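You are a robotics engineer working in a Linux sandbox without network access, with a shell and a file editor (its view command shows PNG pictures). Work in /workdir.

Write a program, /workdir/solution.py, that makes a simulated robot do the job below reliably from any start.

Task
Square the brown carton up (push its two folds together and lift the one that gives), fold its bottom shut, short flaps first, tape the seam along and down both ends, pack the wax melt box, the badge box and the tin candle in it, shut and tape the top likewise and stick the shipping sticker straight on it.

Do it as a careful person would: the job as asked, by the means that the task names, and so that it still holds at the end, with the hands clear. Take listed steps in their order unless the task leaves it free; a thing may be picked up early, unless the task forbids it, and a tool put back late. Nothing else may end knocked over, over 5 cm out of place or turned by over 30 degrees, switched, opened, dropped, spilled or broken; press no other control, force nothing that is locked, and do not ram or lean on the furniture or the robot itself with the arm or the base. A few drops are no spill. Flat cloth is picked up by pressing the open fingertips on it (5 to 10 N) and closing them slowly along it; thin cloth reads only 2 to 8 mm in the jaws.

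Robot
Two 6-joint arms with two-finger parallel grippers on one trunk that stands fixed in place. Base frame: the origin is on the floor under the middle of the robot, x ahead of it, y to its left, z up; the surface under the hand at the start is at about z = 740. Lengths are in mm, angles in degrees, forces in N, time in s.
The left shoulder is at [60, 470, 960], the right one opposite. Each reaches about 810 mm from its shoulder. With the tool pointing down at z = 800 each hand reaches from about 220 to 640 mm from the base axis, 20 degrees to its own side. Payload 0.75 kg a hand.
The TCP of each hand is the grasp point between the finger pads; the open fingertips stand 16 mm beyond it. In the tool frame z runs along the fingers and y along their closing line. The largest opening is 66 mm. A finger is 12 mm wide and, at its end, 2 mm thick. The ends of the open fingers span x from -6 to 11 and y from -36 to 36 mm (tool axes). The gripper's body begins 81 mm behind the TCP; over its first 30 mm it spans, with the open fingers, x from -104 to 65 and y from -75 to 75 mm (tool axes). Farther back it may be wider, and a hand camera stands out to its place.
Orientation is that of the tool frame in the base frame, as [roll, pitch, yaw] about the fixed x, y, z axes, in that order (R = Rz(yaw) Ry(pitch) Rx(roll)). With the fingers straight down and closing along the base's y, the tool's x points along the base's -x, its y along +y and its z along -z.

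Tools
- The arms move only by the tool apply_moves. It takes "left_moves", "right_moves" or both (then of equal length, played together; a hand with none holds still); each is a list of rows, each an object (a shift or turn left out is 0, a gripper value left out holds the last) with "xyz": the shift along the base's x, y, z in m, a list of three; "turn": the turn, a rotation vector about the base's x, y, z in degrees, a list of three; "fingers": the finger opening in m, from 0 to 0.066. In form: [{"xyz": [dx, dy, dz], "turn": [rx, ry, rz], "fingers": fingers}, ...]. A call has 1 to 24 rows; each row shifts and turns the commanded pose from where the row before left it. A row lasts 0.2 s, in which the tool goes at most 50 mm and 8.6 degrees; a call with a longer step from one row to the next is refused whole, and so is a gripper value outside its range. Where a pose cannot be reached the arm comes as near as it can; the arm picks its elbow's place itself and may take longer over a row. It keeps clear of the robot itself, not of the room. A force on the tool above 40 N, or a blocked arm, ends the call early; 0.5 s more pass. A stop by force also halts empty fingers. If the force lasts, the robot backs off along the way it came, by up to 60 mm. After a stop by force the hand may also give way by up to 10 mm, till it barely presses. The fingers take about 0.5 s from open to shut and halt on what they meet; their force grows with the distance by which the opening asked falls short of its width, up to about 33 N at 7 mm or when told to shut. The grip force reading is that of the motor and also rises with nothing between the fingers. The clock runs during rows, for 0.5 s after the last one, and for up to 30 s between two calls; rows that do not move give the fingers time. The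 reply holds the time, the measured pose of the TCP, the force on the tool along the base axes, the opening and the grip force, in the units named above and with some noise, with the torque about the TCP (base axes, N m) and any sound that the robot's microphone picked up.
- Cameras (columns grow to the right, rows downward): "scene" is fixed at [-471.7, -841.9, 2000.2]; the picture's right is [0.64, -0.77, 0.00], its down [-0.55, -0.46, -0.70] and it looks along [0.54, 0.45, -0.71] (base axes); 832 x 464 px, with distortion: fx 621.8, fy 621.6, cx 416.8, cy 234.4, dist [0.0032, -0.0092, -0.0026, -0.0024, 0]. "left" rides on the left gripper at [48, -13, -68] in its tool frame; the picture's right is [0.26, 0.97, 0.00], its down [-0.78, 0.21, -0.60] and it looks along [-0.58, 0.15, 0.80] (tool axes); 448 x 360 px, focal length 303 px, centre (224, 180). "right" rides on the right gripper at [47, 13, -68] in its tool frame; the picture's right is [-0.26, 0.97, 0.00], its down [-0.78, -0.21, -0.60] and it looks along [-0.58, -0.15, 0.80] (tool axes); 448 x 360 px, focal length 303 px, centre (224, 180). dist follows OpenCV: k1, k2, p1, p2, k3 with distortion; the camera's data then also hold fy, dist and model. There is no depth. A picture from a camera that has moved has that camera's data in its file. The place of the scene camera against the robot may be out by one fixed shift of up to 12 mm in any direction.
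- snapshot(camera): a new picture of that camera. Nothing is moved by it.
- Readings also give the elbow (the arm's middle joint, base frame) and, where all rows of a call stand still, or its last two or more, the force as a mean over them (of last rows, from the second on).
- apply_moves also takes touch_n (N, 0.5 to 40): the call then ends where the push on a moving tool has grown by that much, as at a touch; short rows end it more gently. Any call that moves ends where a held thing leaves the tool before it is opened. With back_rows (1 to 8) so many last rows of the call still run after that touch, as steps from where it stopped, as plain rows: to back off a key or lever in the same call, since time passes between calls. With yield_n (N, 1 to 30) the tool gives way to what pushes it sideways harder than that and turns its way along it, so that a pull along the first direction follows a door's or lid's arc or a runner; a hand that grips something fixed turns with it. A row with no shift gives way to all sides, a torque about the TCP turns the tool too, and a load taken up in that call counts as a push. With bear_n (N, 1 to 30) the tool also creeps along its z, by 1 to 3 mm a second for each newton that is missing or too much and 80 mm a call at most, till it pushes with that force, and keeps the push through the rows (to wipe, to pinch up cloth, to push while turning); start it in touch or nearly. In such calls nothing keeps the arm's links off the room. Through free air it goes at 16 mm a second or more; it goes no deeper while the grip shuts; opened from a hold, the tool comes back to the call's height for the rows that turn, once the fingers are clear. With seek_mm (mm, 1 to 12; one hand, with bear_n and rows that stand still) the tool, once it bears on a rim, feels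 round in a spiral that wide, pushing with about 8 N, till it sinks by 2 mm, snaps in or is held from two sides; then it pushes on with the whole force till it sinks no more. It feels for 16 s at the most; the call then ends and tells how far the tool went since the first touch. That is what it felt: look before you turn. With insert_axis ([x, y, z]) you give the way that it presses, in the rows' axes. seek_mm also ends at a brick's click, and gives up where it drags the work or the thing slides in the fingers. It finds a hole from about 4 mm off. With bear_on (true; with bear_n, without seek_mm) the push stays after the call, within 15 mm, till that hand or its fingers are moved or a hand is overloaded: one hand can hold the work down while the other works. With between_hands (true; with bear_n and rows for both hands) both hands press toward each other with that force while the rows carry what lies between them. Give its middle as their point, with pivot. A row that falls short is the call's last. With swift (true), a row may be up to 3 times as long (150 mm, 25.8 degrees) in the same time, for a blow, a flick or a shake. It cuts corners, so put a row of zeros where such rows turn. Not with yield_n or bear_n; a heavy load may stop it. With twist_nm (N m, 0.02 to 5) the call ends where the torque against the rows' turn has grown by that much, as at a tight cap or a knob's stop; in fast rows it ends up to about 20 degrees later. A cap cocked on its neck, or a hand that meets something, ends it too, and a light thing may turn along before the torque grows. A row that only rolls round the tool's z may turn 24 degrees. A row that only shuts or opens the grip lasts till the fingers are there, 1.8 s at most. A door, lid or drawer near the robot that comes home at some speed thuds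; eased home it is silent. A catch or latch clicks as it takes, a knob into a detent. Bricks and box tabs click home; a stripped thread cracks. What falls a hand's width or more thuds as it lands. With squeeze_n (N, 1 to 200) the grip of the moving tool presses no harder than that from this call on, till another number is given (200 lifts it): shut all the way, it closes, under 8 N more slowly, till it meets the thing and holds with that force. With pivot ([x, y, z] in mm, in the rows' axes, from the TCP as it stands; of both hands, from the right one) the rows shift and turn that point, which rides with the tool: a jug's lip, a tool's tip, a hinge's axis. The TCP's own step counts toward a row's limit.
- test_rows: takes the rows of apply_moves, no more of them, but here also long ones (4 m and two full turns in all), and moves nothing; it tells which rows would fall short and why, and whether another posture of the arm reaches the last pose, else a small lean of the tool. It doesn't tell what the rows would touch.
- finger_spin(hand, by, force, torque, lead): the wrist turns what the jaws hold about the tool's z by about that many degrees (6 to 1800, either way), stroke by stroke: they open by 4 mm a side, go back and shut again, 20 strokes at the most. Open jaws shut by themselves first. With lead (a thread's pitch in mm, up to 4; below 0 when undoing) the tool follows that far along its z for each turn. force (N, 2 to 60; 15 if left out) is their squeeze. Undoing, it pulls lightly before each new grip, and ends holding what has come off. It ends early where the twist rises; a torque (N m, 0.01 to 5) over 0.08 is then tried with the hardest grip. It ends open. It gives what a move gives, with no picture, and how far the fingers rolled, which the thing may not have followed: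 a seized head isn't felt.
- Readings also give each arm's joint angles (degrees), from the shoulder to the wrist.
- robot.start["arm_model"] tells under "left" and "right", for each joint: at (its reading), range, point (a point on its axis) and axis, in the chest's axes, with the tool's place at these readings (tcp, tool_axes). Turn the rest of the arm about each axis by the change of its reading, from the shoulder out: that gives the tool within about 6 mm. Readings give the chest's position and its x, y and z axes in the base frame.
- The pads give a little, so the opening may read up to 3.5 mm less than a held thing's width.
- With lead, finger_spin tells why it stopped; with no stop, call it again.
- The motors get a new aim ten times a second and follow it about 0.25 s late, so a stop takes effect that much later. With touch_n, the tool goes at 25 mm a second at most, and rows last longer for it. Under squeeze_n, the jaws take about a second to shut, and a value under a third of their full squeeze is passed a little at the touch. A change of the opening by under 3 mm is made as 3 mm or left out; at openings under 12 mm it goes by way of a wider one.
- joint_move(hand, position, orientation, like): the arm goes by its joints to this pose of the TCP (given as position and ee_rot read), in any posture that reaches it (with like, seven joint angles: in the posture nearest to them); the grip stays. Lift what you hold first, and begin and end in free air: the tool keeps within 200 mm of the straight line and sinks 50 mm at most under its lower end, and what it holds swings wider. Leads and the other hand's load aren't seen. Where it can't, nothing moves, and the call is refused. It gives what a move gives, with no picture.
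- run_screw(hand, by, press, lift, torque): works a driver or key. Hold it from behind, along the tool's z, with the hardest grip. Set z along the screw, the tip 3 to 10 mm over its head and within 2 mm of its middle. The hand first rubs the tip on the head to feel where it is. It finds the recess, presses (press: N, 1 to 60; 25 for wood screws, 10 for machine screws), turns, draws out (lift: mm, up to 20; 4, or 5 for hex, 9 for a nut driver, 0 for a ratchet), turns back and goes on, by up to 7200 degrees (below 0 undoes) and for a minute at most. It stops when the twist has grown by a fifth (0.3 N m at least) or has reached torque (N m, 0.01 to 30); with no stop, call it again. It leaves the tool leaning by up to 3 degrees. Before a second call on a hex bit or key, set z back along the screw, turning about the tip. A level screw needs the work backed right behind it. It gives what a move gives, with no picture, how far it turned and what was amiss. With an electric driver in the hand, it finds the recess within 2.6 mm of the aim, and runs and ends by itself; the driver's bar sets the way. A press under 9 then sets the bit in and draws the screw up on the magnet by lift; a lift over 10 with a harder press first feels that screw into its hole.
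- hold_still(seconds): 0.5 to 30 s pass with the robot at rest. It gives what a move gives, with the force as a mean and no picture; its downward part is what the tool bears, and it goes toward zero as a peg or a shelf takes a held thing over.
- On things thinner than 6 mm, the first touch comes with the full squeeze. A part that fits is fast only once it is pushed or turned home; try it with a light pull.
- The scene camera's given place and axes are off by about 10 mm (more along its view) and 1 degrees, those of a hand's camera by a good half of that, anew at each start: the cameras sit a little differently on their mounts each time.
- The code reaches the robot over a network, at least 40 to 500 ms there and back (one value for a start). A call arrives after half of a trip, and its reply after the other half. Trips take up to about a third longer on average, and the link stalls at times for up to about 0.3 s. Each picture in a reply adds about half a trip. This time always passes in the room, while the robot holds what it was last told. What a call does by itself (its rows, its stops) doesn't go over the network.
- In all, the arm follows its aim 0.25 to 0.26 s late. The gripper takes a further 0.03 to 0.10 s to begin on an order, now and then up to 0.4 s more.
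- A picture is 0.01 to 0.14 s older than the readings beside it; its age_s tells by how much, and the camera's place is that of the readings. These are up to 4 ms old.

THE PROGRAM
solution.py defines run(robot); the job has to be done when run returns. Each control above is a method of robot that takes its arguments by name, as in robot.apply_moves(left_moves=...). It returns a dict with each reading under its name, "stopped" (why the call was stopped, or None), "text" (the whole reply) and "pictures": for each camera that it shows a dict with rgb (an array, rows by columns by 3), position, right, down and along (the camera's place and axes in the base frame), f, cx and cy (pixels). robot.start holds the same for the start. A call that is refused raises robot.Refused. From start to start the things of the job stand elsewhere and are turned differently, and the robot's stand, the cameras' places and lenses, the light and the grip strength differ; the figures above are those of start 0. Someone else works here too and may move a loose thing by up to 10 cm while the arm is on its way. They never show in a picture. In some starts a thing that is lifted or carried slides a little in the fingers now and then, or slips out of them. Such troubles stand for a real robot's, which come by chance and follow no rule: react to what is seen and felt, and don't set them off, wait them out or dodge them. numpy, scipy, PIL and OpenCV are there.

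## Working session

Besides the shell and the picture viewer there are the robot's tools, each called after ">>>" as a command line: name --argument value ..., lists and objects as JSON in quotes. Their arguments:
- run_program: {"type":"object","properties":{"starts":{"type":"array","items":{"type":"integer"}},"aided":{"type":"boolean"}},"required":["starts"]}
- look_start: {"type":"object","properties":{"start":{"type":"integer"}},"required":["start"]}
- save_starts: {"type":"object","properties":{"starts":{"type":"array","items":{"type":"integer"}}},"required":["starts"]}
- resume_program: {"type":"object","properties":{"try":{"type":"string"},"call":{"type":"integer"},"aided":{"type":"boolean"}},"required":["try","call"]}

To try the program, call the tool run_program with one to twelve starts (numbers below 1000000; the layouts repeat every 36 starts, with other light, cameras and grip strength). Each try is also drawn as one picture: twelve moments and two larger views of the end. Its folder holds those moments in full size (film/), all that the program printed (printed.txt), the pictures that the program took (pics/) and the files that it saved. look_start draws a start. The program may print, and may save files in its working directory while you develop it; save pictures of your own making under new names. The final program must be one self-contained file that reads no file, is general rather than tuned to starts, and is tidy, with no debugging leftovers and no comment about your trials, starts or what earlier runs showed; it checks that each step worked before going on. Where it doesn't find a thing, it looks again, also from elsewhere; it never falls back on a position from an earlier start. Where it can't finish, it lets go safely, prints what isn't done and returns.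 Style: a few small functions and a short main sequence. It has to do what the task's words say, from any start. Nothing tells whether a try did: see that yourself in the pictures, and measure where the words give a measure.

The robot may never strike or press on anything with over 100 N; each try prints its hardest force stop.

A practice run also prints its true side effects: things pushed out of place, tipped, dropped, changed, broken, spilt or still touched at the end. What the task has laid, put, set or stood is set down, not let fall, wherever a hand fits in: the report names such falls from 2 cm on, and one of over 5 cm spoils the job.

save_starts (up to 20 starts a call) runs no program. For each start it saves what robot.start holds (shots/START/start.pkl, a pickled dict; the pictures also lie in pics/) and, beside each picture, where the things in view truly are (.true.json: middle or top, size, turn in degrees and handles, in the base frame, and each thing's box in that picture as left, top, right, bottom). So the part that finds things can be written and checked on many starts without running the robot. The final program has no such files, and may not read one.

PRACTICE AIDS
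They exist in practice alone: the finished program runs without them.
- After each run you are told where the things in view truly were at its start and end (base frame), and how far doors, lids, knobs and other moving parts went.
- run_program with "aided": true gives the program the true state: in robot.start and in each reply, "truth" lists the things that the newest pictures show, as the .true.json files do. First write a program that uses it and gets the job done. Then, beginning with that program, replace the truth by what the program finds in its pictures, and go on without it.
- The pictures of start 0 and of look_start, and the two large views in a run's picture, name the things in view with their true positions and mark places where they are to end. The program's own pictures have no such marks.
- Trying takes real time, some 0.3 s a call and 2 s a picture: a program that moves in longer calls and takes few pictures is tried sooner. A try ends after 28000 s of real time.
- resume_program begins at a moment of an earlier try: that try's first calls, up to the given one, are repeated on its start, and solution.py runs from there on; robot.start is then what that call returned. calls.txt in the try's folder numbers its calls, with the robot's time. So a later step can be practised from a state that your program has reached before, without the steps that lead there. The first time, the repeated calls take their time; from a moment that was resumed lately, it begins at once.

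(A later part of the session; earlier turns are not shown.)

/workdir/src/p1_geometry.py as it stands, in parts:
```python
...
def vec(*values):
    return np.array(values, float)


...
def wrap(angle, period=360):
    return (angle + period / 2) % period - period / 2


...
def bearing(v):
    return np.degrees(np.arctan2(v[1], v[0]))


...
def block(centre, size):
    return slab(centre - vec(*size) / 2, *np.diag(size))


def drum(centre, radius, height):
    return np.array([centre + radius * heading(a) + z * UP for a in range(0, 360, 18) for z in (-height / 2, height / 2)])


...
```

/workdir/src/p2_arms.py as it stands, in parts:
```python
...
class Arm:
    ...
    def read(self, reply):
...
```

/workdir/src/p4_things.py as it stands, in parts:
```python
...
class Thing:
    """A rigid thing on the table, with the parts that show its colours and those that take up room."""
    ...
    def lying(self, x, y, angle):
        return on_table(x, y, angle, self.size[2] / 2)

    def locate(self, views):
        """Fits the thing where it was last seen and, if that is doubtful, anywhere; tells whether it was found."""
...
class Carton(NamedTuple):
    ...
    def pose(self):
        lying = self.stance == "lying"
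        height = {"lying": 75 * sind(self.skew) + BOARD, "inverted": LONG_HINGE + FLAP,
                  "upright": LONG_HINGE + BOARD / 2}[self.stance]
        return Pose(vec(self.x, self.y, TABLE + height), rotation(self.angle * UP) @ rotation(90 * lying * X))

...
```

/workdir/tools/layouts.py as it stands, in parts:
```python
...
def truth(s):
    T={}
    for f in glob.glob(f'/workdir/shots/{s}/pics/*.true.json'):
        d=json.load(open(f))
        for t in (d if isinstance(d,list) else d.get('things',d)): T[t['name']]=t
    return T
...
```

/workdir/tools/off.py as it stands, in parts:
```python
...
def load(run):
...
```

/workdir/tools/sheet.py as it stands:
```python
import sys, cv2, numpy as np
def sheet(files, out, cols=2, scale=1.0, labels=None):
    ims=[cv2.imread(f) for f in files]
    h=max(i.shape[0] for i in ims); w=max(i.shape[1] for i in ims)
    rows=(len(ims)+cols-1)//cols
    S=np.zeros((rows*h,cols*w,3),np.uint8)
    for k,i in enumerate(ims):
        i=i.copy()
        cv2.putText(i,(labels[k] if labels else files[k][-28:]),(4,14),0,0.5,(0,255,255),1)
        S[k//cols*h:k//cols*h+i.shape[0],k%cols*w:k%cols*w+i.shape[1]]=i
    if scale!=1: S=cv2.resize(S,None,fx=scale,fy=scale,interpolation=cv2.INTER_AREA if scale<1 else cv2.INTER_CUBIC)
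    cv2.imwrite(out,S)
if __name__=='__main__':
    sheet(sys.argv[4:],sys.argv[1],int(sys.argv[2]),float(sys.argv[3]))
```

View /workdir/view/a.png

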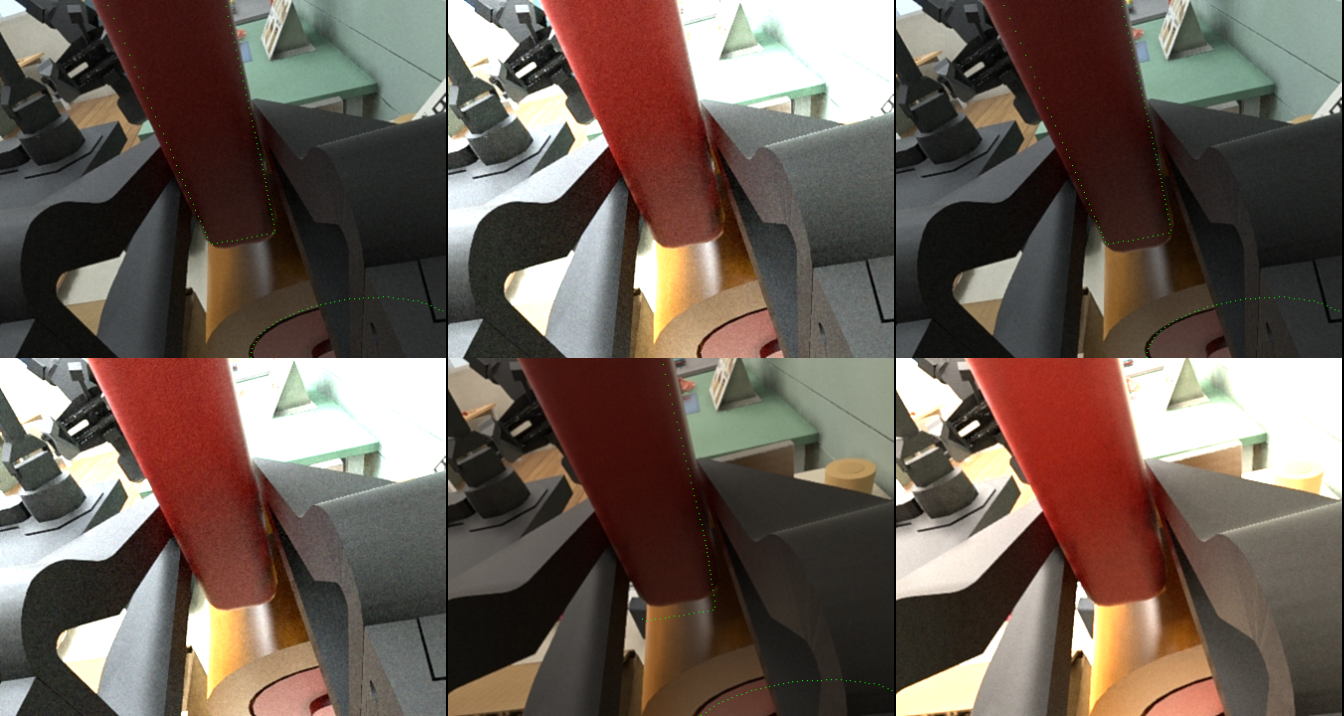

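```bash
cd /workdir; cat > /tmp/g3.py <<'E'
exec(open('/workdir/tools/off.py').read())
import sys
P=[drum(vec(33,9,25),35.5,2),block(vec(-91,-17,2),(128,19,27))]
for run in ['081_start%d'%k for k in (0,3,8,16,24,33)]+['078_start','079_start13']:
    try: rig,V,T=load(run)
    except Exception as e: print(run,e); continue
    groups=[[v for v in V[:24] if v.by.startswith('look_over')]]+[[a,b] for a,b in zip(V,V[1:]) if a.arm and not b.arm and 'gun' in a.by and 'gun' in b.by][:4]
    for gi,g in enumerate(groups):
        t=[v.truth['red tape gun'] for v in g if 'red tape gun' in v.truth]
        if not t: continue
        t=t[0]; out=[]
        for cols in (("red",),("red","pink","rose")):
            th=Thing('g',cols,(306,125,58),360,P)
            if gi: th.pose=th.lying(t['centre'][0]+8,t['centre'][1]-8,t['yaw']+5)
            qs=[]; bf=best_fit
            def best_fit(*a,_b=bf,**k):
                r=_b(*a,**k); qs.append(r[1]); return r
            ok=th.locate(g); best_fit=bf
            out.append((np.r_[th.pose.p[:2]-t['centre'][:2],wrap(bearing(th.pose.R[:,0])-t['yaw'])] if ok else None,round(max(qs),2)))
        print(run,g[0].by[:12],*out)
E
time python3 /tmp/g3.py
```

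```text
081_start0 look_over_ta (array([5.6, 4.3, 0.3]), np.float64(0.91)) (array([5.6, 4.2, 0.4]), np.float64(0.93))
081_start0 find<slide_g (array([5.2, 4.3, 0.8]), np.float64(0.89)) (array([5.1, 4.1, 0.6]), np.float64(0.91))
081_start0 grasp_gun<sl (array([4.3, 4. , 0.1]), np.float64(0.9)) (array([4.5, 3.8, 0.4]), np.float64(0.88))
081_start0 find<slide_g (array([6.1, 6.1, 0.2]), np.float64(0.91)) (array([ 6.2,  5.9, -0.2]), np.float64(0.92))
081_start0 find<slide_g (array([7.4, 5.4, 0.2]), np.float64(0.92)) (array([ 7.2,  5.2, -0.2]), np.float64(0.93))
081_start3 look_over_ta (array([3.7, 2.5, 0.5]), np.float64(0.92)) (array([3.6, 2.6, 0.3]), np.float64(0.93))
081_start3 find<slide_g (array([2.3, 2.5, 0.8]), np.float64(0.92)) (array([2.2, 2.5, 0. ]), np.float64(0.91))
081_start3 grasp_gun<sl (array([2.9, 0.2, 0.1]), np.float64(0.96)) (array([ 3. , -0.1,  0.3]), np.float64(0.92))
081_start3 find<slide_g (array([4.3, 1.9, 0.2]), np.float64(0.91)) (array([ 4.3,  1.5, -0. ]), np.float64(0.89))
081_start3 find<slide_g (array([3.8, 2.7, 0.1]), np.float64(0.93)) (array([3.9, 2.6, 0. ]), np.float64(0.91))
081_start8 look_over_ta (array([9.4, 1.2, 0.4]), np.float64(0.89)) (array([9.3, 1.1, 0.3]), np.float64(0.9))
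081_start8 find<slide_g (array([8.9, 2. , 0.3]), np.float64(0.89)) (array([8.8, 2. , 0.1]), np.float64(0.91))
081_start8 grasp_gun<sl (array([ 8.4, -2.9,  0.1]), np.float64(0.91)) (array([ 8.3, -2.8,  0.2]), np.float64(0.86))
081_start8 find<slide_g (array([9.2, 0.5, 0.4]), np.float64(0.88)) (array([9.1, 0.6, 0.2]), np.float64(0.89))
081_start8 grasp_gun<sl (array([ 8.6, -2.9, -0.2]), np.float64(0.9)) (array([ 8.5, -3. , -0.1]), np.float64(0.84))
081_start16 look_over_ta (array([ 1.6,  1.9, -0.5]), np.float64(0.93)) (array([ 1.8,  1.9, -0.7]), np.float64(0.95))
081_start16 find<slide_g (array([ 1. ,  1.2, -0.3]), np.float64(0.96)) (array([ 0.9,  1.6, -0.2]), np.float64(0.9))
081_start16 grasp_gun<sl (array([ 3.4,  2.4, -0.4]), np.float64(0.97)) (array([3.4, 2.1, 0.1]), np.float64(0.97))
081_start16 find<slide_g (array([0.4, 4.7, 0.3]), np.float64(0.9)) (array([0.4, 4.2, 0. ]), np.float64(0.87))
081_start24 look_over_ta (array([-2.4,  0. ,  0.6]), np.float64(0.69)) (array([-2.2, -0.1,  0.7]), np.float64(0.69))
081_start24 find<slide_g (array([ 0.6, -3.2, -0. ]), np.float64(0.85)) (array([ 0.9, -3.3,  0.2]), np.float64(0.84))
081_start24 grasp_gun<sl (array([ 6.5, -0.7, -0.5]), np.float64(0.9)) (array([ 6.5, -0.9, -0.1]), np.float64(0.82))
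081_start24 find<slide_g (array([6.5, 1.1, 0.1]), np.float64(0.82)) (array([ 6.6,  1.1, -0.1]), np.float64(0.83))
081_start33 look_over_ta (array([4.5, 1.6, 0.8]), np.float64(0.93)) (array([ 4.4,  1.5, -0.1]), np.float64(0.91))
081_start33 find<slide_g (array([3.7, 0.7, 0.4]), np.float64(0.89)) (array([3.5, 1.1, 0.1]), np.float64(0.88))
081_start33 grasp_gun<sl (array([4.1, 2.1, 1.1]), np.float64(0.95)) (array([5. , 1. , 0.6]), np.float64(0.71))
081_start33 find<slide_g (array([4.7, 1. , 0.8]), np.float64(0.89)) (array([4.7, 0.9, 0.4]), np.float64(0.85))
078_start look_over_ta (array([5.7, 4. , 0.4]), np.float64(0.89)) (array([5.5, 3.7, 0.5]), np.float64(0.91))
078_start find<slide_g (array([4.4, 3.8, 1. ]), np.float64(0.9)) (array([4.4, 3.7, 0.5]), np.float64(0.9))
078_start grasp_gun<sl (array([4.6, 3.5, 0.8]), np.float64(0.93)) (array([4.9, 2.7, 0.9]), np.float64(0.9))
078_start find<slide_g (array([6.2, 5.2, 0.3]), np.float64(0.9)) (array([ 6.5,  5. , -0. ]), np.float64(0.9))
079_start13 look_over_ta (array([-3.1, -0.8, -0.8]), np.float64(0.87)) (array([-3.3, -0.6, -1. ]), np.float64(0.87))
079_start13 find<slide_g (array([-2.6,  1.6, -0.8]), np.float64(0.86)) (array([-2.5,  1.6, -0.9]), np.float64(0.89))
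079_start13 grasp_gun<sl (array([-4.6, -2.2, -0.6]), np.float64(0.92)) (array([-4.6, -2.1, -0.6]), np.float64(0.9))
079_start13 find<slide_g (array([-2.3,  0.5, -0.8]), np.float64(0.87)) (array([-2.1,  0.6, -0.8]), np.float64(0.89))
079_start13 grasp_gun<sl (array([-4.4, -2.5, -0.9]), np.float64(0.95)) (array([-4.4, -2.6, -0.6]), np.float64(0.93))
real	0m40.593s
user	0m39.838s
sys	0m0.872s
```

```bash
cd /workdir; W=150 tools/st 081_start24 shut_bottom '.' | head -42; echo; W=150 tools/st 081_start16 stand '.' | head -24; echo;  W=150 tools/st 081_start33 clear_the_bench | tail -12
```

```text
==== shut_bottom call 253 real 1177 sim 459.5
## deepest 135
[254] jump l 340 219 1030 q 32 -17 118 22 50 112
[255] jump r 359 -401 1027 q -6 1 100 28 100 53
[256] enter l 290.7 -12.6 1038.4 e -2.5 3.9 -3.4 F -1 3 -2 P 0 0 0  op 66.1 q 65 11 84 -2 51 155
[256] enter r 396.4 -217.6 1040.9 e -1.0 1.0 -0.9 F -2 -2 -2 P 0 0 0  op 65.5 q 20 12 83 33 90 79
## [259] check_carton inverted 343.5 -124.9 -63.0 90.4 flaps 6 5 -2 0 q 0.78 | true 344.8 -119.9 866.3 az -62.4 uz 0.00 vz -1.00 th 90 ft=1 fb=0 rt=0 
[260] bend l 298.6 -21.3 983.8 e 5.4 -4.8 12.0 F 1 0 9 P 0 0 0  op 0.0 q 65 13 92 -3 37 156
[260] bend r 400.2 -213.6 985.7 e 2.8 5.1 13.8 F 0 -2 18 P 0 0 0  op 0.0 q 20 13 92 35 80 72
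[261] bend l 301.3 -33.9 980.7 e 0.6 -2.8 13.3 F 0 2 12 P 0 0 0  op 0.0 q 65 16 89 -2 38 156
[261] bend r 389.5 -209.0 959.2 e -0.3 -4.9 -8.3 F 0 -2 1 P 0 0 0  op 0.0 q 22 14 95 34 78 72
[262] bend l 304.2 -39.4 961.1 e -1.2 0.7 -3.5 F -2 4 3 P 2 -5 -2  op 0.0 q 65 19 87 -2 39 156
[262] bend r 377.7 -190.2 956.7 e -7.5 4.9 -7.9 F 2 -1 1 P -2 5 -3  op 0.0 q 25 15 95 35 77 73
[263] bend l 308.0 -46.8 950.2 e -1.6 1.6 -9.8 F -2 5 2 P 3 -5 -4  op 0.0 q 65 22 85 -2 39 156
[263] bend r 378.7 -189.8 950.8 e -2.2 -3.1 -9.2 F 1 -3 1 P -2 3 -3  op 0.0 q 25 15 96 35 75 74
[264] bend l 310.5 -52.0 942.1 e -2.1 2.2 -9.9 F -2 6 2 P 2 -3 -4  op 0.0 q 65 23 84 -1 39 156
[264] bend r 377.3 -186.5 942.9 e -0.6 -5.5 -9.1 F 1 -3 2 P -1 2 -2  op 0.0 q 26 15 97 35 74 73
[265] bend l 312.2 -55.3 932.7 e -2.2 2.2 -10.1 F -2 5 1 P 1 -2 -4  op 0.0 q 65 25 84 -2 38 156
[265] bend r 378.5 -187.1 931.4 e 2.3 -9.5 -11.3 F 2 -4 2 P -1 1 -3  op 0.0 q 26 16 98 35 72 72
[266] bend l 313.6 -57.8 926.5 e -1.4 1.1 -7.0 F -1 1 3 P 0 -1 -3  op 0.0 q 65 25 84 -2 37 156
[266] bend r 377.7 -187.5 922.4 e 2.2 -11.3 -11.1 F 1 -3 2 P 0 1 -3  op 0.0 q 26 17 99 35 71 72
[267] bend l 312.1 -54.9 916.3 e -2.9 3.9 -8.6 F -2 4 3 P 0 0 -3  op 0.0 q 65 28 81 -2 42 156
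[267] bend r 375.5 -186.0 912.4 e -0.1 -9.7 -12.5 F 1 -2 2 P 0 0 -3  op 0.0 q 28 17 99 30 69 75
[268] bend l 315.4 -54.4 907.5 e -0.2 5.7 -9.5 F -1 4 2 P 0 0 -3  op 0.0 q 64 31 75 -1 49 156
[268] bend r 377.9 -184.7 909.1 e 3.0 -9.7 -7.9 F -1 -5 12 P 0 0 -3  op 0.0 q 30 17 98 26 67 78
[269] bend l 316.7 -54.7 899.1 e 1.0 5.4 -9.9 F -2 5 2 P 0 1 -3  op 0.0 q 64 34 70 -1 56 155
[269] bend r 381.7 -183.3 909.5 e 6.8 -8.3 0.6 F -3 -4 18 P 0 -1 -3  op 0.0 q 32 16 98 22 66 82
[270] bend l 318.2 -54.2 893.2 e 3.2 4.5 -7.8 F 1 2 0 P -1 1 -3  op 0.0 q 64 38 64 -1 62 154
[270] bend r 384.7 -182.0 909.7 e 9.1 -5.6 8.7 F -2 -4 26 P 1 -1 -3  op 0.0 q 34 16 97 17 65 86
[271] bend l 318.7 -51.9 886.8 e 5.1 4.2 -6.8 F 2 -1 0 P -1 1 -2  op 0.0 q 64 41 58 0 69 154
[271] bend r 387.7 -180.5 910.0 e 10.8 -1.5 16.4 F -4 -3 32 P 1 -2 -4  op 0.0 q 36 16 96 12 64 90
! stopped in row 2 (right hand): the force on the tool passed its limit at 41 N (the readings are from after the stop); the commanded pose is now the 
## TROUBLE a move was stopped: stopped in row 2 (right hand): the force on the tool passed its limit at 41 N (the readings are from after the stop); t
[272] bend l 317.5 -52.1 875.9 e -0.0 -0.0 -0.0 F 3 -7 1 P 0 0 0  op 0.0 q 64 44 54 0 73 154
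[272] bend r 391.4 -180.6 909.3 e -0.0 -0.0 -0.0 F 1 1 0 P 0 0 0  op 0.0 q 37 16 96 8 63 93
[273] back_off l 317.8 -52.5 888.5 e 0.4 -0.4 12.6 F 2 -3 1 P 0 0 0  op 14.0 q 64 43 54 0 73 154
[274] back_off l 316.0 -49.3 934.3 e 1.2 -2.6 18.9 F 1 0 -2 P 0 0 0  op 14.0 q 64 40 50 0 79 154
[275] back_off l 313.9 -47.3 1005.0 e -0.9 -0.6 19.6 F -3 6 -2 P 0 0 0  op 14.0 q 64 43 33 0 94 154
[276] back_off l 341.7 218.9 1052.7 e 1.7 -1.1 22.7 F 3 -3 0 P 0 0 0  op 65.5 q 39 -4 94 4 80 129
[277] back_off r 389.8 -179.1 911.6 e -0.4 1.2 2.5 F 2 1 -1 P 0 0 0  op 14.0 q 37 16 96 9 63 93
[278] back_off r 390.6 -185.7 959.2 e -0.5 1.7 10.8 F 0 1 -2 P 0 0 0  op 14.0 q 37 12 92 9 70 93
[279] back_off r 392.0 -186.4 1029.7 e 0.9 1.0 11.3 F 1 1 -1 P 0 0 0  op 14.0 q 37 10 80 8 83 95

==== stand call 156 real 673 sim 245.5
[157] jump l 338 220 1032 q 42 2 90 1 87 -80
[158] enter l 237.1 -117.3 977.0 e -1.8 1.8 -2.8 F 0 3 0 P 0 0 0  op 59.4 q 83 24 101 -117 33 63
## [160] check_carton lying 372.2 -192.9 -89.2 93.1 flaps 0 0 0 0 q 0.91 | true 372.3 -196.6 818.6 az -89.6 uz -0.00 vz -0.00 th 93 ft=0 fb=0 rt=0 rb=
[161] stand_on_end l 237.4 -121.3 912.7 e -1.5 -2.2 2.9 F 0 0 0 P 0 0 0  op 59.4 q 83 33 102 -129 39 77
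[162] stand_on_end l 274.4 -159.1 892.5 e 3.5 2.1 -2.3 F -2 4 1 P 0 0 0  op 41.6 q 79 41 89 -129 34 74
[163] take_hold l 274.0 -164.1 902.9 e 3.1 -2.9 8.0 F 0 0 5 P 0 0 0  op 8.2 q 80 41 88 -129 34 73
## TROUBLE the left hand has no proper hold
[164] back_off l 274.9 -164.1 903.3 e 0.8 0.1 0.5 F 0 -1 -3 P 0 0 0  op 22.4 q 79 41 88 -130 34 73
[165] back_off l 252.1 -133.1 911.7 e 1.5 0.2 -1.4 F 2 -3 -3 P 0 0 0  op 22.4 q 82 35 98 -131 38 76
[166] back_off l 252.9 -131.7 978.6 e 2.2 1.6 -4.4 F 0 -1 -3 P 0 0 0  op 22.4 q 82 27 97 -119 32 61
[167] back_off l 340.2 221.2 1030.9 e 0.2 1.2 0.9 F 0 -2 -1 P 0 0 0  op 66.0 q 53 -27 147 -113 22 47
[168] back_off r 359.4 -400.9 1027.8 e -0.6 -0.9 -2.2 F -2 2 0 P 0 0 0  op 65.7 q -14 7 104 40 105 0
[169] jump l 335 179 1074 q 41 -25 127 -156 -24 37
[171] jump r 342 -365 1063 q -10 7 105 49 112 -4
## [173] see_carton inverted 358.8 -104.1 -76.6 84.1 flaps -27 1 19 16 q 0.03 | true 322.9 115.0 864.1 az -145.7 uz 0.00 vz -0.43 th 89 ft=1 fb=0 rt=0
## [173] see_carton lying 341.0 97.3 -56.6 89.6 flaps 0 0 0 0 q 0.26 | true 322.9 115.0 864.1 az -145.7 uz 0.00 vz -0.43 th 89 ft=1 fb=0 rt=0 rb=0 bt=
[174] jump l 278 181 1078 q 45 -16 104 -165 -69 132
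[176] jump r 280 -365 1067 q -14 -10 120 46 107 -17
## [178] see_carton inverted 364.5 -108.9 -66.5 76.6 flaps -66 3 1 0 q 0.03 | true 323.0 115.0 864.0 az -145.7 uz 0.00 vz -0.43 th 89 ft=1 fb=0 rt=0 r
## [178] see_carton lying 330.4 91.3 -56.7 90.3 flaps 0 0 0 0 q 0.25 | true 323.0 115.0 864.0 az -145.7 uz 0.00 vz -0.43 th 89 ft=1 fb=0 rt=0 rb=0 bt=
[179] jump l 401 180 1079 q 29 9 75 -156 -87 95
[181] jump r 398 -365 1069 q -11 18 96 60 115 30
## [183] see_carton inverted 350.8 -126.0 -67.1 81.9 flaps 0 31 -15 -162 q 0.02 | true 323.2 115.0 864.0 az -145.7 uz 0.00 vz -0.43 th 89 ft=1 fb=0 rt

! right hand out of reach, approached as far as the arm can: row 3 (row 3: joint 5 at its end (1 is at the shoulder); short by 20.0 mm and 0.0 degrees
## TROUBLE a move was stopped: out of reach
## [84] find badge box 692.2 184.6 1.6 0.0 8.6 | true ([694.0, 183.0, 754.0], -179.0, 0)
## TROUBLE the left arm cannot follow its path
## [89] find badge box 690.7 184.1 1.8 8.6 | true ([694.0, 183.0, 754.0], -179.0, 0)
## TROUBLE the left arm cannot follow its path
## [94] find badge box 690.6 184.2 1.7 8.6 | true ([694.0, 183.0, 754.0], -179.0, 0)
## TROUBLE the left arm cannot follow its path
## [99] find badge box 690.9 184.3 1.6 8.6 | true ([694.0, 183.0, 754.0], -179.0, 0)
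## TROUBLE the left arm cannot follow its path
## TROUBLE the left arm cannot follow its path
==== FAILED Traceback (most recent call last):
```

```bash
cd /workdir; cat tools/mock.py tools/mock_extra.py tools/mockall; cat tools/show.py
```

```text
import sys,glob,time,traceback,collections,os,json
sys.path.insert(0,'/workdir/tools')
from layouts import truth
exec(''.join(open(f).read() for f in sorted(glob.glob('/workdir/src/p*.py'))))
np.set_printoptions(precision=0,suppress=True,linewidth=200)
W={}
def caller():
    f=sys._getframe(2); names=[]
    while f:
        if f.f_code.co_name=='repeat': return names[-1]
        names.append(f.f_code.co_name); f=f.f_back
    return names[0]
def note(k,v,extra=''):
    if v<W.get(k,(1e9,))[0]: W[k]=(round(float(v)),extra)
class Rig(Rig):
    def __init__(s,r):
        s.left=Arm('left',1,vec(340,220,1030)); s.right=Arm('right',-1,vec(360,-400,1030)); s.arms=(s.left,s.right); s.heard=''
        for a in s.arms:
            a.mount=Pose(vec(48,-13*a.side,-84),frame(vec(-.58,.15*a.side,.8),vec(.26*a.side,.97,0))); s.jump(a,vec(45,15,85,0,80,45)); a.opening=66; a.force=a.torque=ZERO
    def jump(s,a,q): a.q=q; a.pose=a.goal=a.forward(q)
    def move(s,paths,step=40,turn=7,**k):
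        c=caller()
        for a,path in paths.items():
            for p in path:
                n=a.goal.steps_to(p,30,12)
                for i in range(1,n+1):
                    x=a.goal.towards(p,i/n); a.q=a.nearest(a.postures(x),a.q); e=a.follow([x],a.q)[0]; note((c,a.name[0],'ease'),e,(x.p,a.q))
                    H=cloud(placed(x,HAND_PARTS))
                    if x.p[2]<950:
                        note((c,a.name[0],'feeder'),s.feeder.query(H,distance_upper_bound=40)[0].min())
                        note((c,a.name[0],'platform'),np.maximum(H[:,0]-170,H[:,2]-833).min(),x.p)
                a.pose=a.goal=p.opened(None)
                if p.fingers: a.opening=p.fingers
        s.heard+='rip '+'snap'*int(abs(s.right.pose.R[2,0])>.78)
    def take_hold(s,a,w,**k): a.opening=w
    def touch_table(s,arms): return {a:742 for a in arms}
    def wait(s,t): pass
    def view(s,a=None): return None
    def back_off(s,*arms):
        if len(arms)>1: raise
        super().back_off(*arms)
Thing.locate=lambda s,*a,**k:True
fit_carton=lambda v,g:(g[0],1)
if os.path.exists('/workdir/tools/mock_extra.py'): exec(open('/workdir/tools/mock_extra.py').read())
_cp=Job.clear_place
def cp(s,places,sweep):
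    p=_cp(s,places,sweep); g=gap(s.rig.feeder,sweep(p)); note((caller(),'carton','feeder'),g,np.array(p))
    if places.index(p): W[(caller(),'place',str(np.round(p)))]=(0,'')
    return p
Job.clear_place=cp
_carry=carry
def carry(job,arm,good,path):
    W[('carry',good.name[:3],arm.name[0],str(path[1].p[:2]),str(path[-1].p[:2]),round(np.degrees(np.arccos(min(1,-path[1].R[2,2])))))]=(-1 if '-c' in sys.argv else 99,''); _carry(job,arm,good,path)
EXTRA=json.load(open('/workdir/tools/truths.json')) if os.path.exists('/workdir/tools/truths.json') else {}
def setup(s):
    T=truth(s); T.update(EXTRA.get(str(s),{})); job=Job(None)
    for t,n in zip((*job.goods,job.gun),('wax melt box','badge box','tin candle','red tape gun')):
        d=T.get(n) or dict(centre=(450,-620) if 'gun' in n else (240,420),yaw=0); t.pose=t.lying(*d['centre'][:2],d['yaw'])
    k=T['shipping sticker']; job.feeder.pose=job.feeder.lying(*(vec(*k['centre'])+26*heading(k['yaw']+90))[:2],k['yaw']+90); job.gun_place=job.gun.pose
    c=T.get('brown carton') or dict(centre=(420,-250,0),yaw=-90); job.carton=Carton(*(vec(*c['centre'])+75*heading(c['yaw']))[:2],c['yaw'],2)
    job.rig.feeder=cKDTree(cloud(placed(job.feeder.pose,job.feeder.solids)))
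    return job
if __name__=='__main__':
  S=[int(a) for a in sys.argv[1:] if a.isdigit()] or range(36)
  for s in S:
    W.clear(); job=setup(s); t=time.time()
    try:
        for step in STEPS[1:]: step(job)
    except Exception as e: print(s,'FAIL',step.__name__,traceback.format_exc()[-500:] if not isinstance(e,Trouble) else e)
    lim={'ease':4,'feeder':10,'platform':10}
    print(s,'%.0fs'%(time.time()-t),*[f"\n    {' '.join(map(str,k))} {v[0]} {v[1]}".replace('array','') for k,v in W.items() if v[0]<lim.get(k[2],1) or '-v' in sys.argv and v[0]<40])
look=lambda *a,**k:[]
see_hold=lambda job,hold:hold
is_taped=lambda job:min(job.carton.left,job.carton.right)>80
is_packed=lambda job,good:True
Job.find=lambda s,t:None
def _see(s):
    if s.guesses: s.carton,s.guesses=s.guesses[0],[]
    return s.carton
Job.see_carton=_see
sticker_on=lambda job:getattr(job,'stuck',None)
_label=label
def label(job):
    p=job.see_carton()[:3]; r=_label(job)
    if job.see_carton()[:3]==p: job.stuck=1
    else: W[('label','place',str(np.round(job.carton[:3])))]=(0,'')
    return r
_clasp=clasp
def clasp(job,place,turning=False):
    if not turning: W[('shift','place',str(np.round(place)))]=(0,'')
    _clasp(job,place,turning)
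_sp=sticking_path
def sticking_path(job,side,twist):
    W[('twist','','')]=(0 if twist else 1,twist); return _sp(job,side,twist)
#!/bin/bash
cd /workdir; (python3 tools/mock.py "$@" $(seq 0 17) > /tmp/m1.txt 2>&1 &  python3 tools/mock.py "$@" $(seq 18 35) > /tmp/m2.txt 2>&1; wait); cat /tmp/m1.txt /tmp/m2.txt | grep -v '^[0-9]* [0-9]*s$' | tr -s ' ' | tr -d '.'
import sys,glob,os
sys.path.insert(0,'/workdir/tools')
from sheet import sheet
import cv2,numpy as np
# usage: show.py [run|-] cols width n n n ...   (n: picture numbers; 'all', 'scene', 'left', 'right')
run=sorted(glob.glob('/workdir/runs/*'))[-1] if sys.argv[1]=='-' else sorted(glob.glob(f'/workdir/runs/{sys.argv[1]}*'))[0]
cols=int(sys.argv[2]); W=int(sys.argv[3]); fs=sorted(glob.glob(run+'/v*_*.png')); sel=[]
for a in sys.argv[4:]:
    if a=='all': sel+=[f for f in fs if '/000_' not in f]
    elif a=='film': sel+=sorted(glob.glob(run+'/film/*.png'))
    elif a in('scene','left','right'): sel+=[f for f in fs if a in os.path.basename(f) and '/000_' not in f]
    elif '-' in a:
        lo,hi=a.rstrip('slr').split('-'); c=a[-1] if a[-1] in 'slr' else ''
        sel+=[f for f in fs if int(lo)<=int(os.path.basename(f).split('_')[0][1:])<=int(hi) and os.path.basename(f).split('_')[1].startswith(c)]
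    else: sel+=[f for f in fs if int(os.path.basename(f).split('_')[0][1:])==int(a)]
ims=[]
for f in sel:
    i=cv2.imread(f); h=int(W*(0.56 if all('scene' in g or 'film' in g for g in sel) else 0.8)); k=min(W/i.shape[1],h/i.shape[0])
    i=cv2.resize(i,None,fx=k,fy=k,interpolation=cv2.INTER_AREA if k<1 else cv2.INTER_CUBIC)
    o=np.zeros((h,W,3),np.uint8); o[:min(h,i.shape[0]),:min(W,i.shape[1])]=i[:h,:W]
    cv2.putText(o,os.path.basename(f)[:-4],(3,14),0,0.5,(0,255,255),1); ims.append(o)
while len(ims)%cols: ims.append(ims[0]*0)
cv2.imwrite('/workdir/view/a.png',np.vstack([np.hstack(ims[i:i+cols]) for i in range(0,len(ims),cols)]))
```

```bash
cd /workdir; W=135 tools/st 081_start3 tape_bottom '^\[(4[89][0-9]|5[0-2][0-9])\].* r |heard' | head -58 | sed 's/^\(\[[0-9]*\]\) [a-z_<>]* r [-0-9. ]* e /\1 e /'; python3 - <<'E'
import cv2,glob,numpy as np
ims=[]
for n in (534,608):
    i=cv2.imread(f'/workdir/runs/081_start3/v{n}_scene.png')[150:310,330:510]; ims.append(cv2.resize(i,None,fx=3,fy=3,interpolation=cv2.INTER_CUBIC))
cv2.imwrite('/workdir/view/a.png',np.hstack(ims))
E
```

```text
## taped False 0 0 0 0 0 0 0 0 0 0 0 0 0 0 0 0 0 0 0 0 0 0 0 0 0 0 heard 0 0 []
[482] e 3.8 -1.0 -0.3 F 6 2 -5 P 0 0 0 Mz 0.08 roller 138 0 -50 op 21.8 q 18 37 70 92 73 72
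[483] e -3.8 4.3 -2.1 F 9 2 -6 P -3 0 0 Mz -0.35 roller 119 3 -52 op 21.8 q 19 36 74 93 73 72
! heard: rip
[484] e -7.8 6.0 -2.2 F 9 2 -4 P -9 0 0 Mz -0.67 roller 115 4 -53 op 21.8 q 19 35 74 93 73 71
! heard: rip
[485] e -9.8 8.5 -4.5 F 5 1 -6 P -9 0 0 Mz -0.69 roller 114 3 -35 op 21.8 q 19 34 73 91 73 74
! heard: rip
[486] e -9.4 8.2 -2.9 F 9 2 -6 P -9 0 0 Mz -0.55 roller 114 1 -15 op 21.8 q 19 31 73 91 73 74
[487] e -9.7 8.0 -2.2 F 9 1 -2 P -9 0 -1 Mz -0.61 roller 113 0 -3 op 21.8 q 19 28 76 91 73 72
! heard: rip
[488] e -8.4 6.4 -1.7 F 7 1 -4 P -5 0 -1 Mz -0.08 roller 109 -1 5 op 21.8 q 20 23 82 92 71 65
[489] e -4.0 2.6 -2.2 F 5 1 -4 P -1 0 0 Mz 0.16 roller 106 -4 12 op 21.8 q 21 17 91 94 69 54
[490] e 0.7 0.1 0.3 F 4 1 -4 P 0 0 0 Mz 0.15 roller 101 -5 15 op 21.8 q 22 13 97 95 67 47
[491] e -3.3 -0.0 -4.7 F 4 3 -2 P 0 0 -7 Mz -0.05 roller 98 -5 10 op 21.8 q 23 12 99 95 67 45
[492] e -2.8 -2.3 -6.5 F 4 2 3 P 0 0 -11 Mz -0.35 roller 95 -6 9 op 21.8 q 23 11 101 95 66 43
! heard: rip
[493] e -2.2 -3.7 -6.4 F 3 1 3 P 0 0 -11 Mz -0.35 roller 82 -4 9 op 21.8 q 25 9 103 96 65 42
[494] e -1.3 -4.7 -6.3 F 4 1 3 P 0 0 -11 Mz -0.34 roller 68 -3 10 op 21.8 q 26 7 106 96 64 41
! heard: rip, rip
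[498] e -1.4 -3.3 -6.7 F 3 1 2 P 0 0 -11 Mz -0.39 roller 45 0 9 op 21.8 q 29 1 115 100 61 31
! heard: rip, rip
[499] e -2.7 -4.0 -6.9 F 4 1 2 P 0 0 -11 Mz -0.39 roller 12 1 9 op 21.8 q 34 -5 125 106 57 20
! heard: rip
[500] e -1.0 -1.8 -6.3 F 3 1 0 P 0 0 -11 Mz -0.43 roller -17 4 9 op 21.8 q 40 -11 134 114 53 8
! heard: rip, rip
[501] e -0.9 -2.1 -5.8 F 2 1 0 P 0 0 -11 Mz -0.45 roller -49 2 9 op 21.8 q 47 -16 142 123 49 -5
! heard: rip, rip
[502] e 0.6 -1.7 -4.8 F 2 1 -1 P 0 0 -11 Mz -0.44 roller -78 1 10 op 21.8 q 56 -20 147 135 45 -16
! heard: rip
[503] e 1.8 -3.1 -4.3 F 2 2 0 P 0 0 -11 Mz -0.47 roller -98 -1 10 op 21.8 q 62 -22 150 144 42 -24
[504] e 2.8 -3.2 -11.4 F 1 2 -4 P 0 0 -10 Mz 0.26 roller -128 -4 -8 op 21.8 q 70 -23 153 156 39 -32
[505] e 1.1 -1.7 -11.4 F 0 0 -3 P 0 0 -7 Mz 0.30 roller -136 1 -7 op 21.8 q 74 -22 153 162 39 -38
[506] e -0.9 0.4 -2.1 F 1 0 -3 P 0 0 -2 Mz 0.24 roller -134 8 0 op 21.8 q 75 -21 154 163 42 -41
[507] e 1.8 -0.1 0.5 F 0 1 -2 P 2 0 0 Mz 0.31 roller -127 2 -6 op 21.8 q 73 -20 155 163 45 -43
[508] e 8.4 -1.1 1.8 F -3 0 -2 P 8 0 0 Mz 0.56 roller -118 -2 -8 op 21.8 q 71 -20 156 162 47 -43
[509] e 11.0 -1.5 2.5 F -2 0 -3 P 8 0 0 Mz 0.57 roller -117 -3 -23 op 21.8 q 72 -16 157 165 51 -45
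[510] e 12.0 -1.2 2.7 F -2 -1 -2 P 8 0 0 Mz 0.50 roller -117 -1 -36 op 21.8 q 71 -12 157 165 55 -46
[511] e 13.0 -0.9 3.4 F -3 0 -1 P 8 0 0 Mz 0.58 roller -117 -1 -48 op 21.8 q 72 -9 158 167 58 -47
[512] e 6.4 -1.9 1.2 F 0 -1 -6 P 4 0 0 Mz 0.28 roller -117 1 -42 op 21.8 q 68 -13 156 160 54 -40
[513] e 6.4 -1.8 0.5 F 0 0 -8 P 4 0 0 Mz 0.33 roller -117 1 -43 op 21.8 q 65 -14 155 154 52 -31
[514] e 5.7 -2.0 0.7 F 0 1 -7 P 4 0 0 Mz 0.26 roller -117 0 -43 op 21.8 q 62 -15 153 149 51 -24
[515] e 5.2 -2.3 0.6 F -1 1 -7 P 4 0 0 Mz 0.32 roller -118 0 -44 op 21.8 q 58 -16 152 143 50 -14
[516] e 4.3 -2.8 1.0 F -2 0 -6 P 4 0 0 Mz 0.42 roller -120 0 -44 op 21.8 q 55 -16 150 137 50 -6
! heard: snap
[517] e 2.5 -1.5 -0.3 F -5 -2 -3 P 4 0 0 Mz 0.45 roller -123 1 -46 op 21.8 q 52 -15 148 133 50 2
[518] e -1.9 -1.1 -1.2 F 1 0 -7 P 0 0 0 Mz 0.25 roller -154 0 61 op 21.8 q 61 -32 137 112 29 33
[523] e -2.0 0.2 2.1 F -3 0 -5 P 0 0 0 Mz 0.11 roller 149 -170 62 op 21.8 q -1 14 87 91 67 82
[526] e 1.0 -2.0 2.0 F 2 -2 -4 P 0 0 0 Mz 0.08 roller 174 -575 -146 op 21.8 q -35 25 118 7 34 -44
[527] e 1.0 -2.2 3.6 F 2 -2 -2 P 0 0 0  op 50.0 q -34 25 118 7 34 -44
[528] e -3.1 2.9 1.6 F 1 0 -2 P 0 0 0  op 50.0 q -34 9 115 5 52 -42
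[529] e -2.6 -1.8 2.0 F -2 -1 -2 P 0 0 0  op 65.9 q 13 -13 107 0 82 8
## taped False 9 9 9 9 8 8 8 7 8 9 9 9 9 9 9 9 9 9 9 9 9 9 9 9 9 9 heard 15 1 []
! heard: rip
! heard: rip
! heard: rip
! heard: rip
! heard: rip, rip
```

View /workdir/view/a.png

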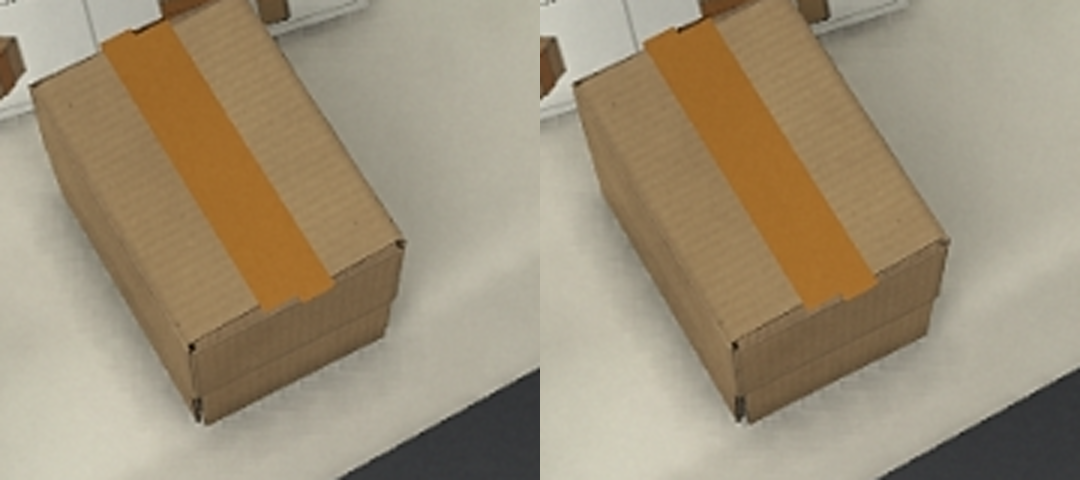

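```bash
cd /workdir; ls -d runs/06[4-6]*; tail -50 runs/065*/log.txt | cut -c1-170; echo; tail -32 runs/066*/log.txt | cut -c1-170
```

```text
runs/064_start33
runs/065_start33
runs/066_start33
     heard: rip
  [2] snap left  bbf=90 btf=3 bw=90 fbf=90 lbf=90 ltf=0 lw=90 rbf=90 rw=90 ([384.0, -143.0, 866.0], -4.0, 90)
2 -112 10 34 [  0. -11.] read [-104.2   -0.6   10.2] true [-93.7  -0.9   9.9] F [1.3 0.3 4.9] Mz -0.83 op 21.6
  [4] snap left  bbf=90 btf=3 bw=90 fbf=90 lbf=90 ltf=0 lw=90 rbf=90 rw=90 ([384.0, -143.0, 866.0], -4.0, 90)
4 -122 10 32 [  0. -10.] read [-113.3    0.7   10.1] true [-103.2   -2.1    9.2] F [1.6 1.5 3.2] Mz -0.69 op 21.6
  [6] snap left  bbf=90 btf=3 bw=90 fbf=90 lbf=90 ltf=0 lw=90 rbf=90 rw=90 ([384.0, -143.0, 866.0], -4.0, 90)
6 -130 10 30 [ 0. -7.] read [-130.6    0.3   -5.3] true [-122.9   -0.7  -10.1] F [ 0.8  0.3 -2.8] Mz 0.26 op 21.6
  [8] snap left  bbf=90 btf=3 bw=90 fbf=90 lbf=90 ltf=0 lw=90 rbf=90 rw=90 ([384.0, -143.0, 866.0], -4.0, 90)
8 -132 4 30 [ 0. -2.] read [-129.8    5.3   -0.8] true [-122.     5.    -5.1] F [ 0.4  1.5 -2. ] Mz 0.34 op 21.6
  [10] snap left  bbf=90 btf=3 bw=90 fbf=90 lbf=90 ltf=0 lw=90 rbf=90 rw=90 ([384.0, -143.0, 866.0], -4.0, 90)
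10 -130 -8 30 [ 2. -0.] read [-129.6    3.4   -8.9] true [-121.9    4.1  -14.1] F [-1.   0.4 -2.7] Mz 0.45 op 21.6
  [12] snap left  bbf=90 btf=3 bw=90 fbf=90 lbf=90 ltf=0 lw=90 rbf=90 rw=90 ([384.0, -143.0, 866.0], -4.0, 90)
12 -128 -12 30 [ 4. -0.] read [-128.6    2.   -12.4] true [-121.9    2.2  -20. ] F [-4.9  0.7 -2. ] Mz 0.60 op 21.6
     heard: rip
  [14] snap left  bbf=90 btf=3 bw=90 fbf=90 lbf=90 ltf=0 lw=90 rbf=90 rw=90 ([384.0, -143.0, 866.0], -4.0, 90)
14 -128 -12 30 [ 6. -0.] read [-127.     1.5  -12.3] true [-121.     1.3  -19.9] F [-3.5  2.9 -7. ] Mz 0.87 op 21.6
     heard: rip
  [16] snap left  bbf=90 btf=3 bw=90 fbf=90 lbf=90 ltf=0 lw=90 rbf=90 rw=90 ([384.0, -143.0, 866.0], -4.0, 90)
16 -128 -12 30 [ 8. -0.] read [-125.    -1.8  -12.8] true [-121.7   -0.6  -23. ] F [-4.7  4.1 -4.6] Mz 0.88 op 21.9
  [18] snap left  bbf=90 btf=3 bw=90 fbf=90 lbf=90 ltf=0 lw=90 rbf=90 rw=90 ([384.0, -143.0, 866.0], -4.0, 90)
18 -128 -25 30 [ 8. -0.] read [-124.4   -0.5  -27.2] true [-121.3   -0.   -38.1] F [-5.   1.6 -1.4] Mz 0.90 op 22.1
[19]  r [ 131.5  -27.8 1010.1] e [ 9.  -1.6 14.9] F [-6  1 -1] op 22.1 q [ 79   0 145 175  54 -57]
     right hand out of reach, approached as far as the arm can: row 2 (row 2: joint 4 at its end (1 is at the shoulder); short by 4.0 mm and 1.0 degrees) | heard: rip
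  [20] snap left  bbf=90 btf=3 bw=90 fbf=90 lbf=90 ltf=0 lw=90 rbf=90 rw=90 ([384.0, -143.0, 866.0], -4.0, 90)
20 -128 -40 30 [ 8. -0.] read [-123.8    0.   -31. ] true [-121.6    1.1  -44. ] F [-5.8  0.7 -1. ] Mz 0.96 op 22.1
[21]  r [137.6 -28.2 996.2] e [15.1 -2.  16. ] F [-6  2 -2] op 23.0 q [ 78   3 145 175  57 -58]
     right hand out of reach, approached as far as the arm can: row 4 (row 4: joint 4 at its end (1 is at the shoulder); short by 4.0 mm and 1.0 degrees)
  [22] snap left  bbf=90 btf=3 bw=90 fbf=90 lbf=90 ltf=0 lw=90 rbf=90 rw=90 ([384.0, -143.0, 866.0], -4.0, 90)
22 -128 -55 30 [ 8. -0.] read [-116.7   -1.7  -43.5] true [-121.4    0.5  -63.8] F [-5.8  1.5 -1.8] Mz 1.01 op 23.0

[1]  r [138.3 -28.4 993.3] e [11.7 -1.9  1.3] F [-5  1 -1] op 23.0 q [ 78   3 145 175  57 -58]
     right hand out of reach, approached as far as the arm can: row 3 (row 3: joint 4 at its end (1 is at the shoulder); short by 4.0 mm and 1.0 degrees)
  [2] snap left  bbf=90 btf=3 bw=90 fbf=90 lbf=90 ltf=0 lw=90 rbf=90 rw=90 ([384.0, -144.0, 866.0], -3.0, 90)
2 -128 -48 32 [ 4. -0.] read [-115.1   -2.8  -45.1] true [-122.    -2.   -67.2] F [-5.4  0.6 -1.2] Mz 1.06 op 23.0
3 -128 -48 36 [ 4. -0.] read [-102.    -7.4  -42.6] true  F [-4.4  1.2 -7.1] Mz 0.92 op 23.2
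  [5] snap left  bbf=90 btf=3 bw=90 fbf=90 lbf=90 ltf=0 lw=90 rbf=90 rw=90 ([400.0, -145.0, 866.0], -1.0, 90)
5 -128 -48 40 [ 4. -0.] read [-100.3   -4.   -42.9] true [-110.2   -4.4  -64.3] F [-3.6  0.2 -8.2] Mz 0.83 op 23.2
     heard: snap
6 -128 -48 44 [ 4. -0.] read [-99.1  -1.  -42.9] true  F [-3.6  1.9 -7.5] Mz 0.80 op 23.2
  [8] snap left  bbf=90 btf=4 bw=90 fbf=90 lbf=90 ltf=0 lw=90 rbf=90 rw=90 ([400.0, -144.0, 866.0], -1.0, 90)
8 -140 -48 44 [0. 0.] read [-106.3   -0.3  -35.8] true [-119.5   -1.1  -57.7] F [ 1.2  3.2 -7.2] Mz 0.27 op 23.2
  [10] snap left  bbf=90 btf=4 bw=90 fbf=90 lbf=90 ltf=0 lw=90 rbf=90 rw=90 ([400.0, -144.0, 866.0], -1.0, 90)
10 -160 -30 44 [0. 0.] read [-125.5   -1.2  -21.8] true [-138.5   -1.3  -43.7] F [-1.6  0.6 -7.5] Mz 0.28 op 23.2
[11]  r [ 142.3  -21.3 1056.5] e [ 29.2  -5.7 -39.2] F [ 1  0 -8] op 23.2 q [ 78  -8 140 176  38 -51]
     right hand out of reach, approached as far as the arm can: row 6 (row 6: joint 4 at its end (1 is at the shoulder); short by 6.0 mm and 1.0 degrees)
  [12] snap left  bbf=90 btf=4 bw=90 fbf=90 lbf=90 ltf=0 lw=90 rbf=90 rw=90 ([400.0, -144.0, 866.0], -1.0, 90)
12 -170 30 44 [0. 0.] read [-126.5   -0.6    3.7] true [-139.7   -0.6  -18.4] F [ 1.4  0.1 -7.7] Mz 0.26 op 23.2
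  [14] snap left  bbf=90 btf=4 bw=90 fbf=90 lbf=90 ltf=0 lw=90 rbf=90 rw=90 ([400.0, -144.0, 866.0], -1.0, 90)
14 -170 80 44 [0. 0.] read [-166.    14.7   94.4] true [-183.1   15.3   74.2] F [ 1.1  0.9 -5.5] Mz 0.15 op 23.2
[15]  l [383.9  -4.2 922.4] e [ 1.2  3.2 -1.1] F [ 0 -1  3] op 65.8 q [43 27 91 60 43 91]
[16]  l [381.5   4.  961.5] e [-1.2  1.4 -2. ] F [ 1 -1 -2] op 65.8 q [42 23 90 55 47 97]
[17]  l [385.4 152.1 993.2] e [ 2.7 -0.5 -0.3] F [ 3 -1 -1] op 65.8 q [ 24   7 107  56  60  84]
[18]  r [ 214.1 -263.  1156. ] e [ 1.   2.3 10.4] F [-1  0 -5] op 23.2 q [ -3 -44 146  90  86  31]
  [19] snap scene  bbf=90 btf=2 bw=90 fbf=90 lbf=90 lw=90 rbf=90 rw=90 ([400.0, -147.0, 866.0], -1.0, 90)
[20] jump left [220.4  17.9 988. ] e [-1.7  2.   3.9] q [69 10 90  3 61 15] 
  [21] snap left  bbf=90 btf=2 bw=90 fbf=90 lbf=90 ltf=0 lw=90 rbf=90 rw=90 ([400.0, -147.0, 866.0], -1.0, 90)
[22] jump left [522.1  37.6 971.1] e [-1.9  2.2  6.8] q [  36   36   59   26   57 -121] 
  [23] snap left  bbf=90 btf=2 bw=90 fbf=90 lbf=90 lw=90 rbf=90 rtf=-0 rw=90 ([400.0, -147.0, 866.0], -1.0, 90)
  [24] snap scene  bbf=90 btf=2 bw=90 fbf=90 lbf=90 lw=90 rbf=90 rtf=-0 rw=90 ([400.0, -147.0, 866.0], -1.0, 90)
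   box o [ 400.  -144.9  866. ] c [401.5 -69.9 866.2] u az -1.0 uz 0.00 vz -1.00 th 89.8
```

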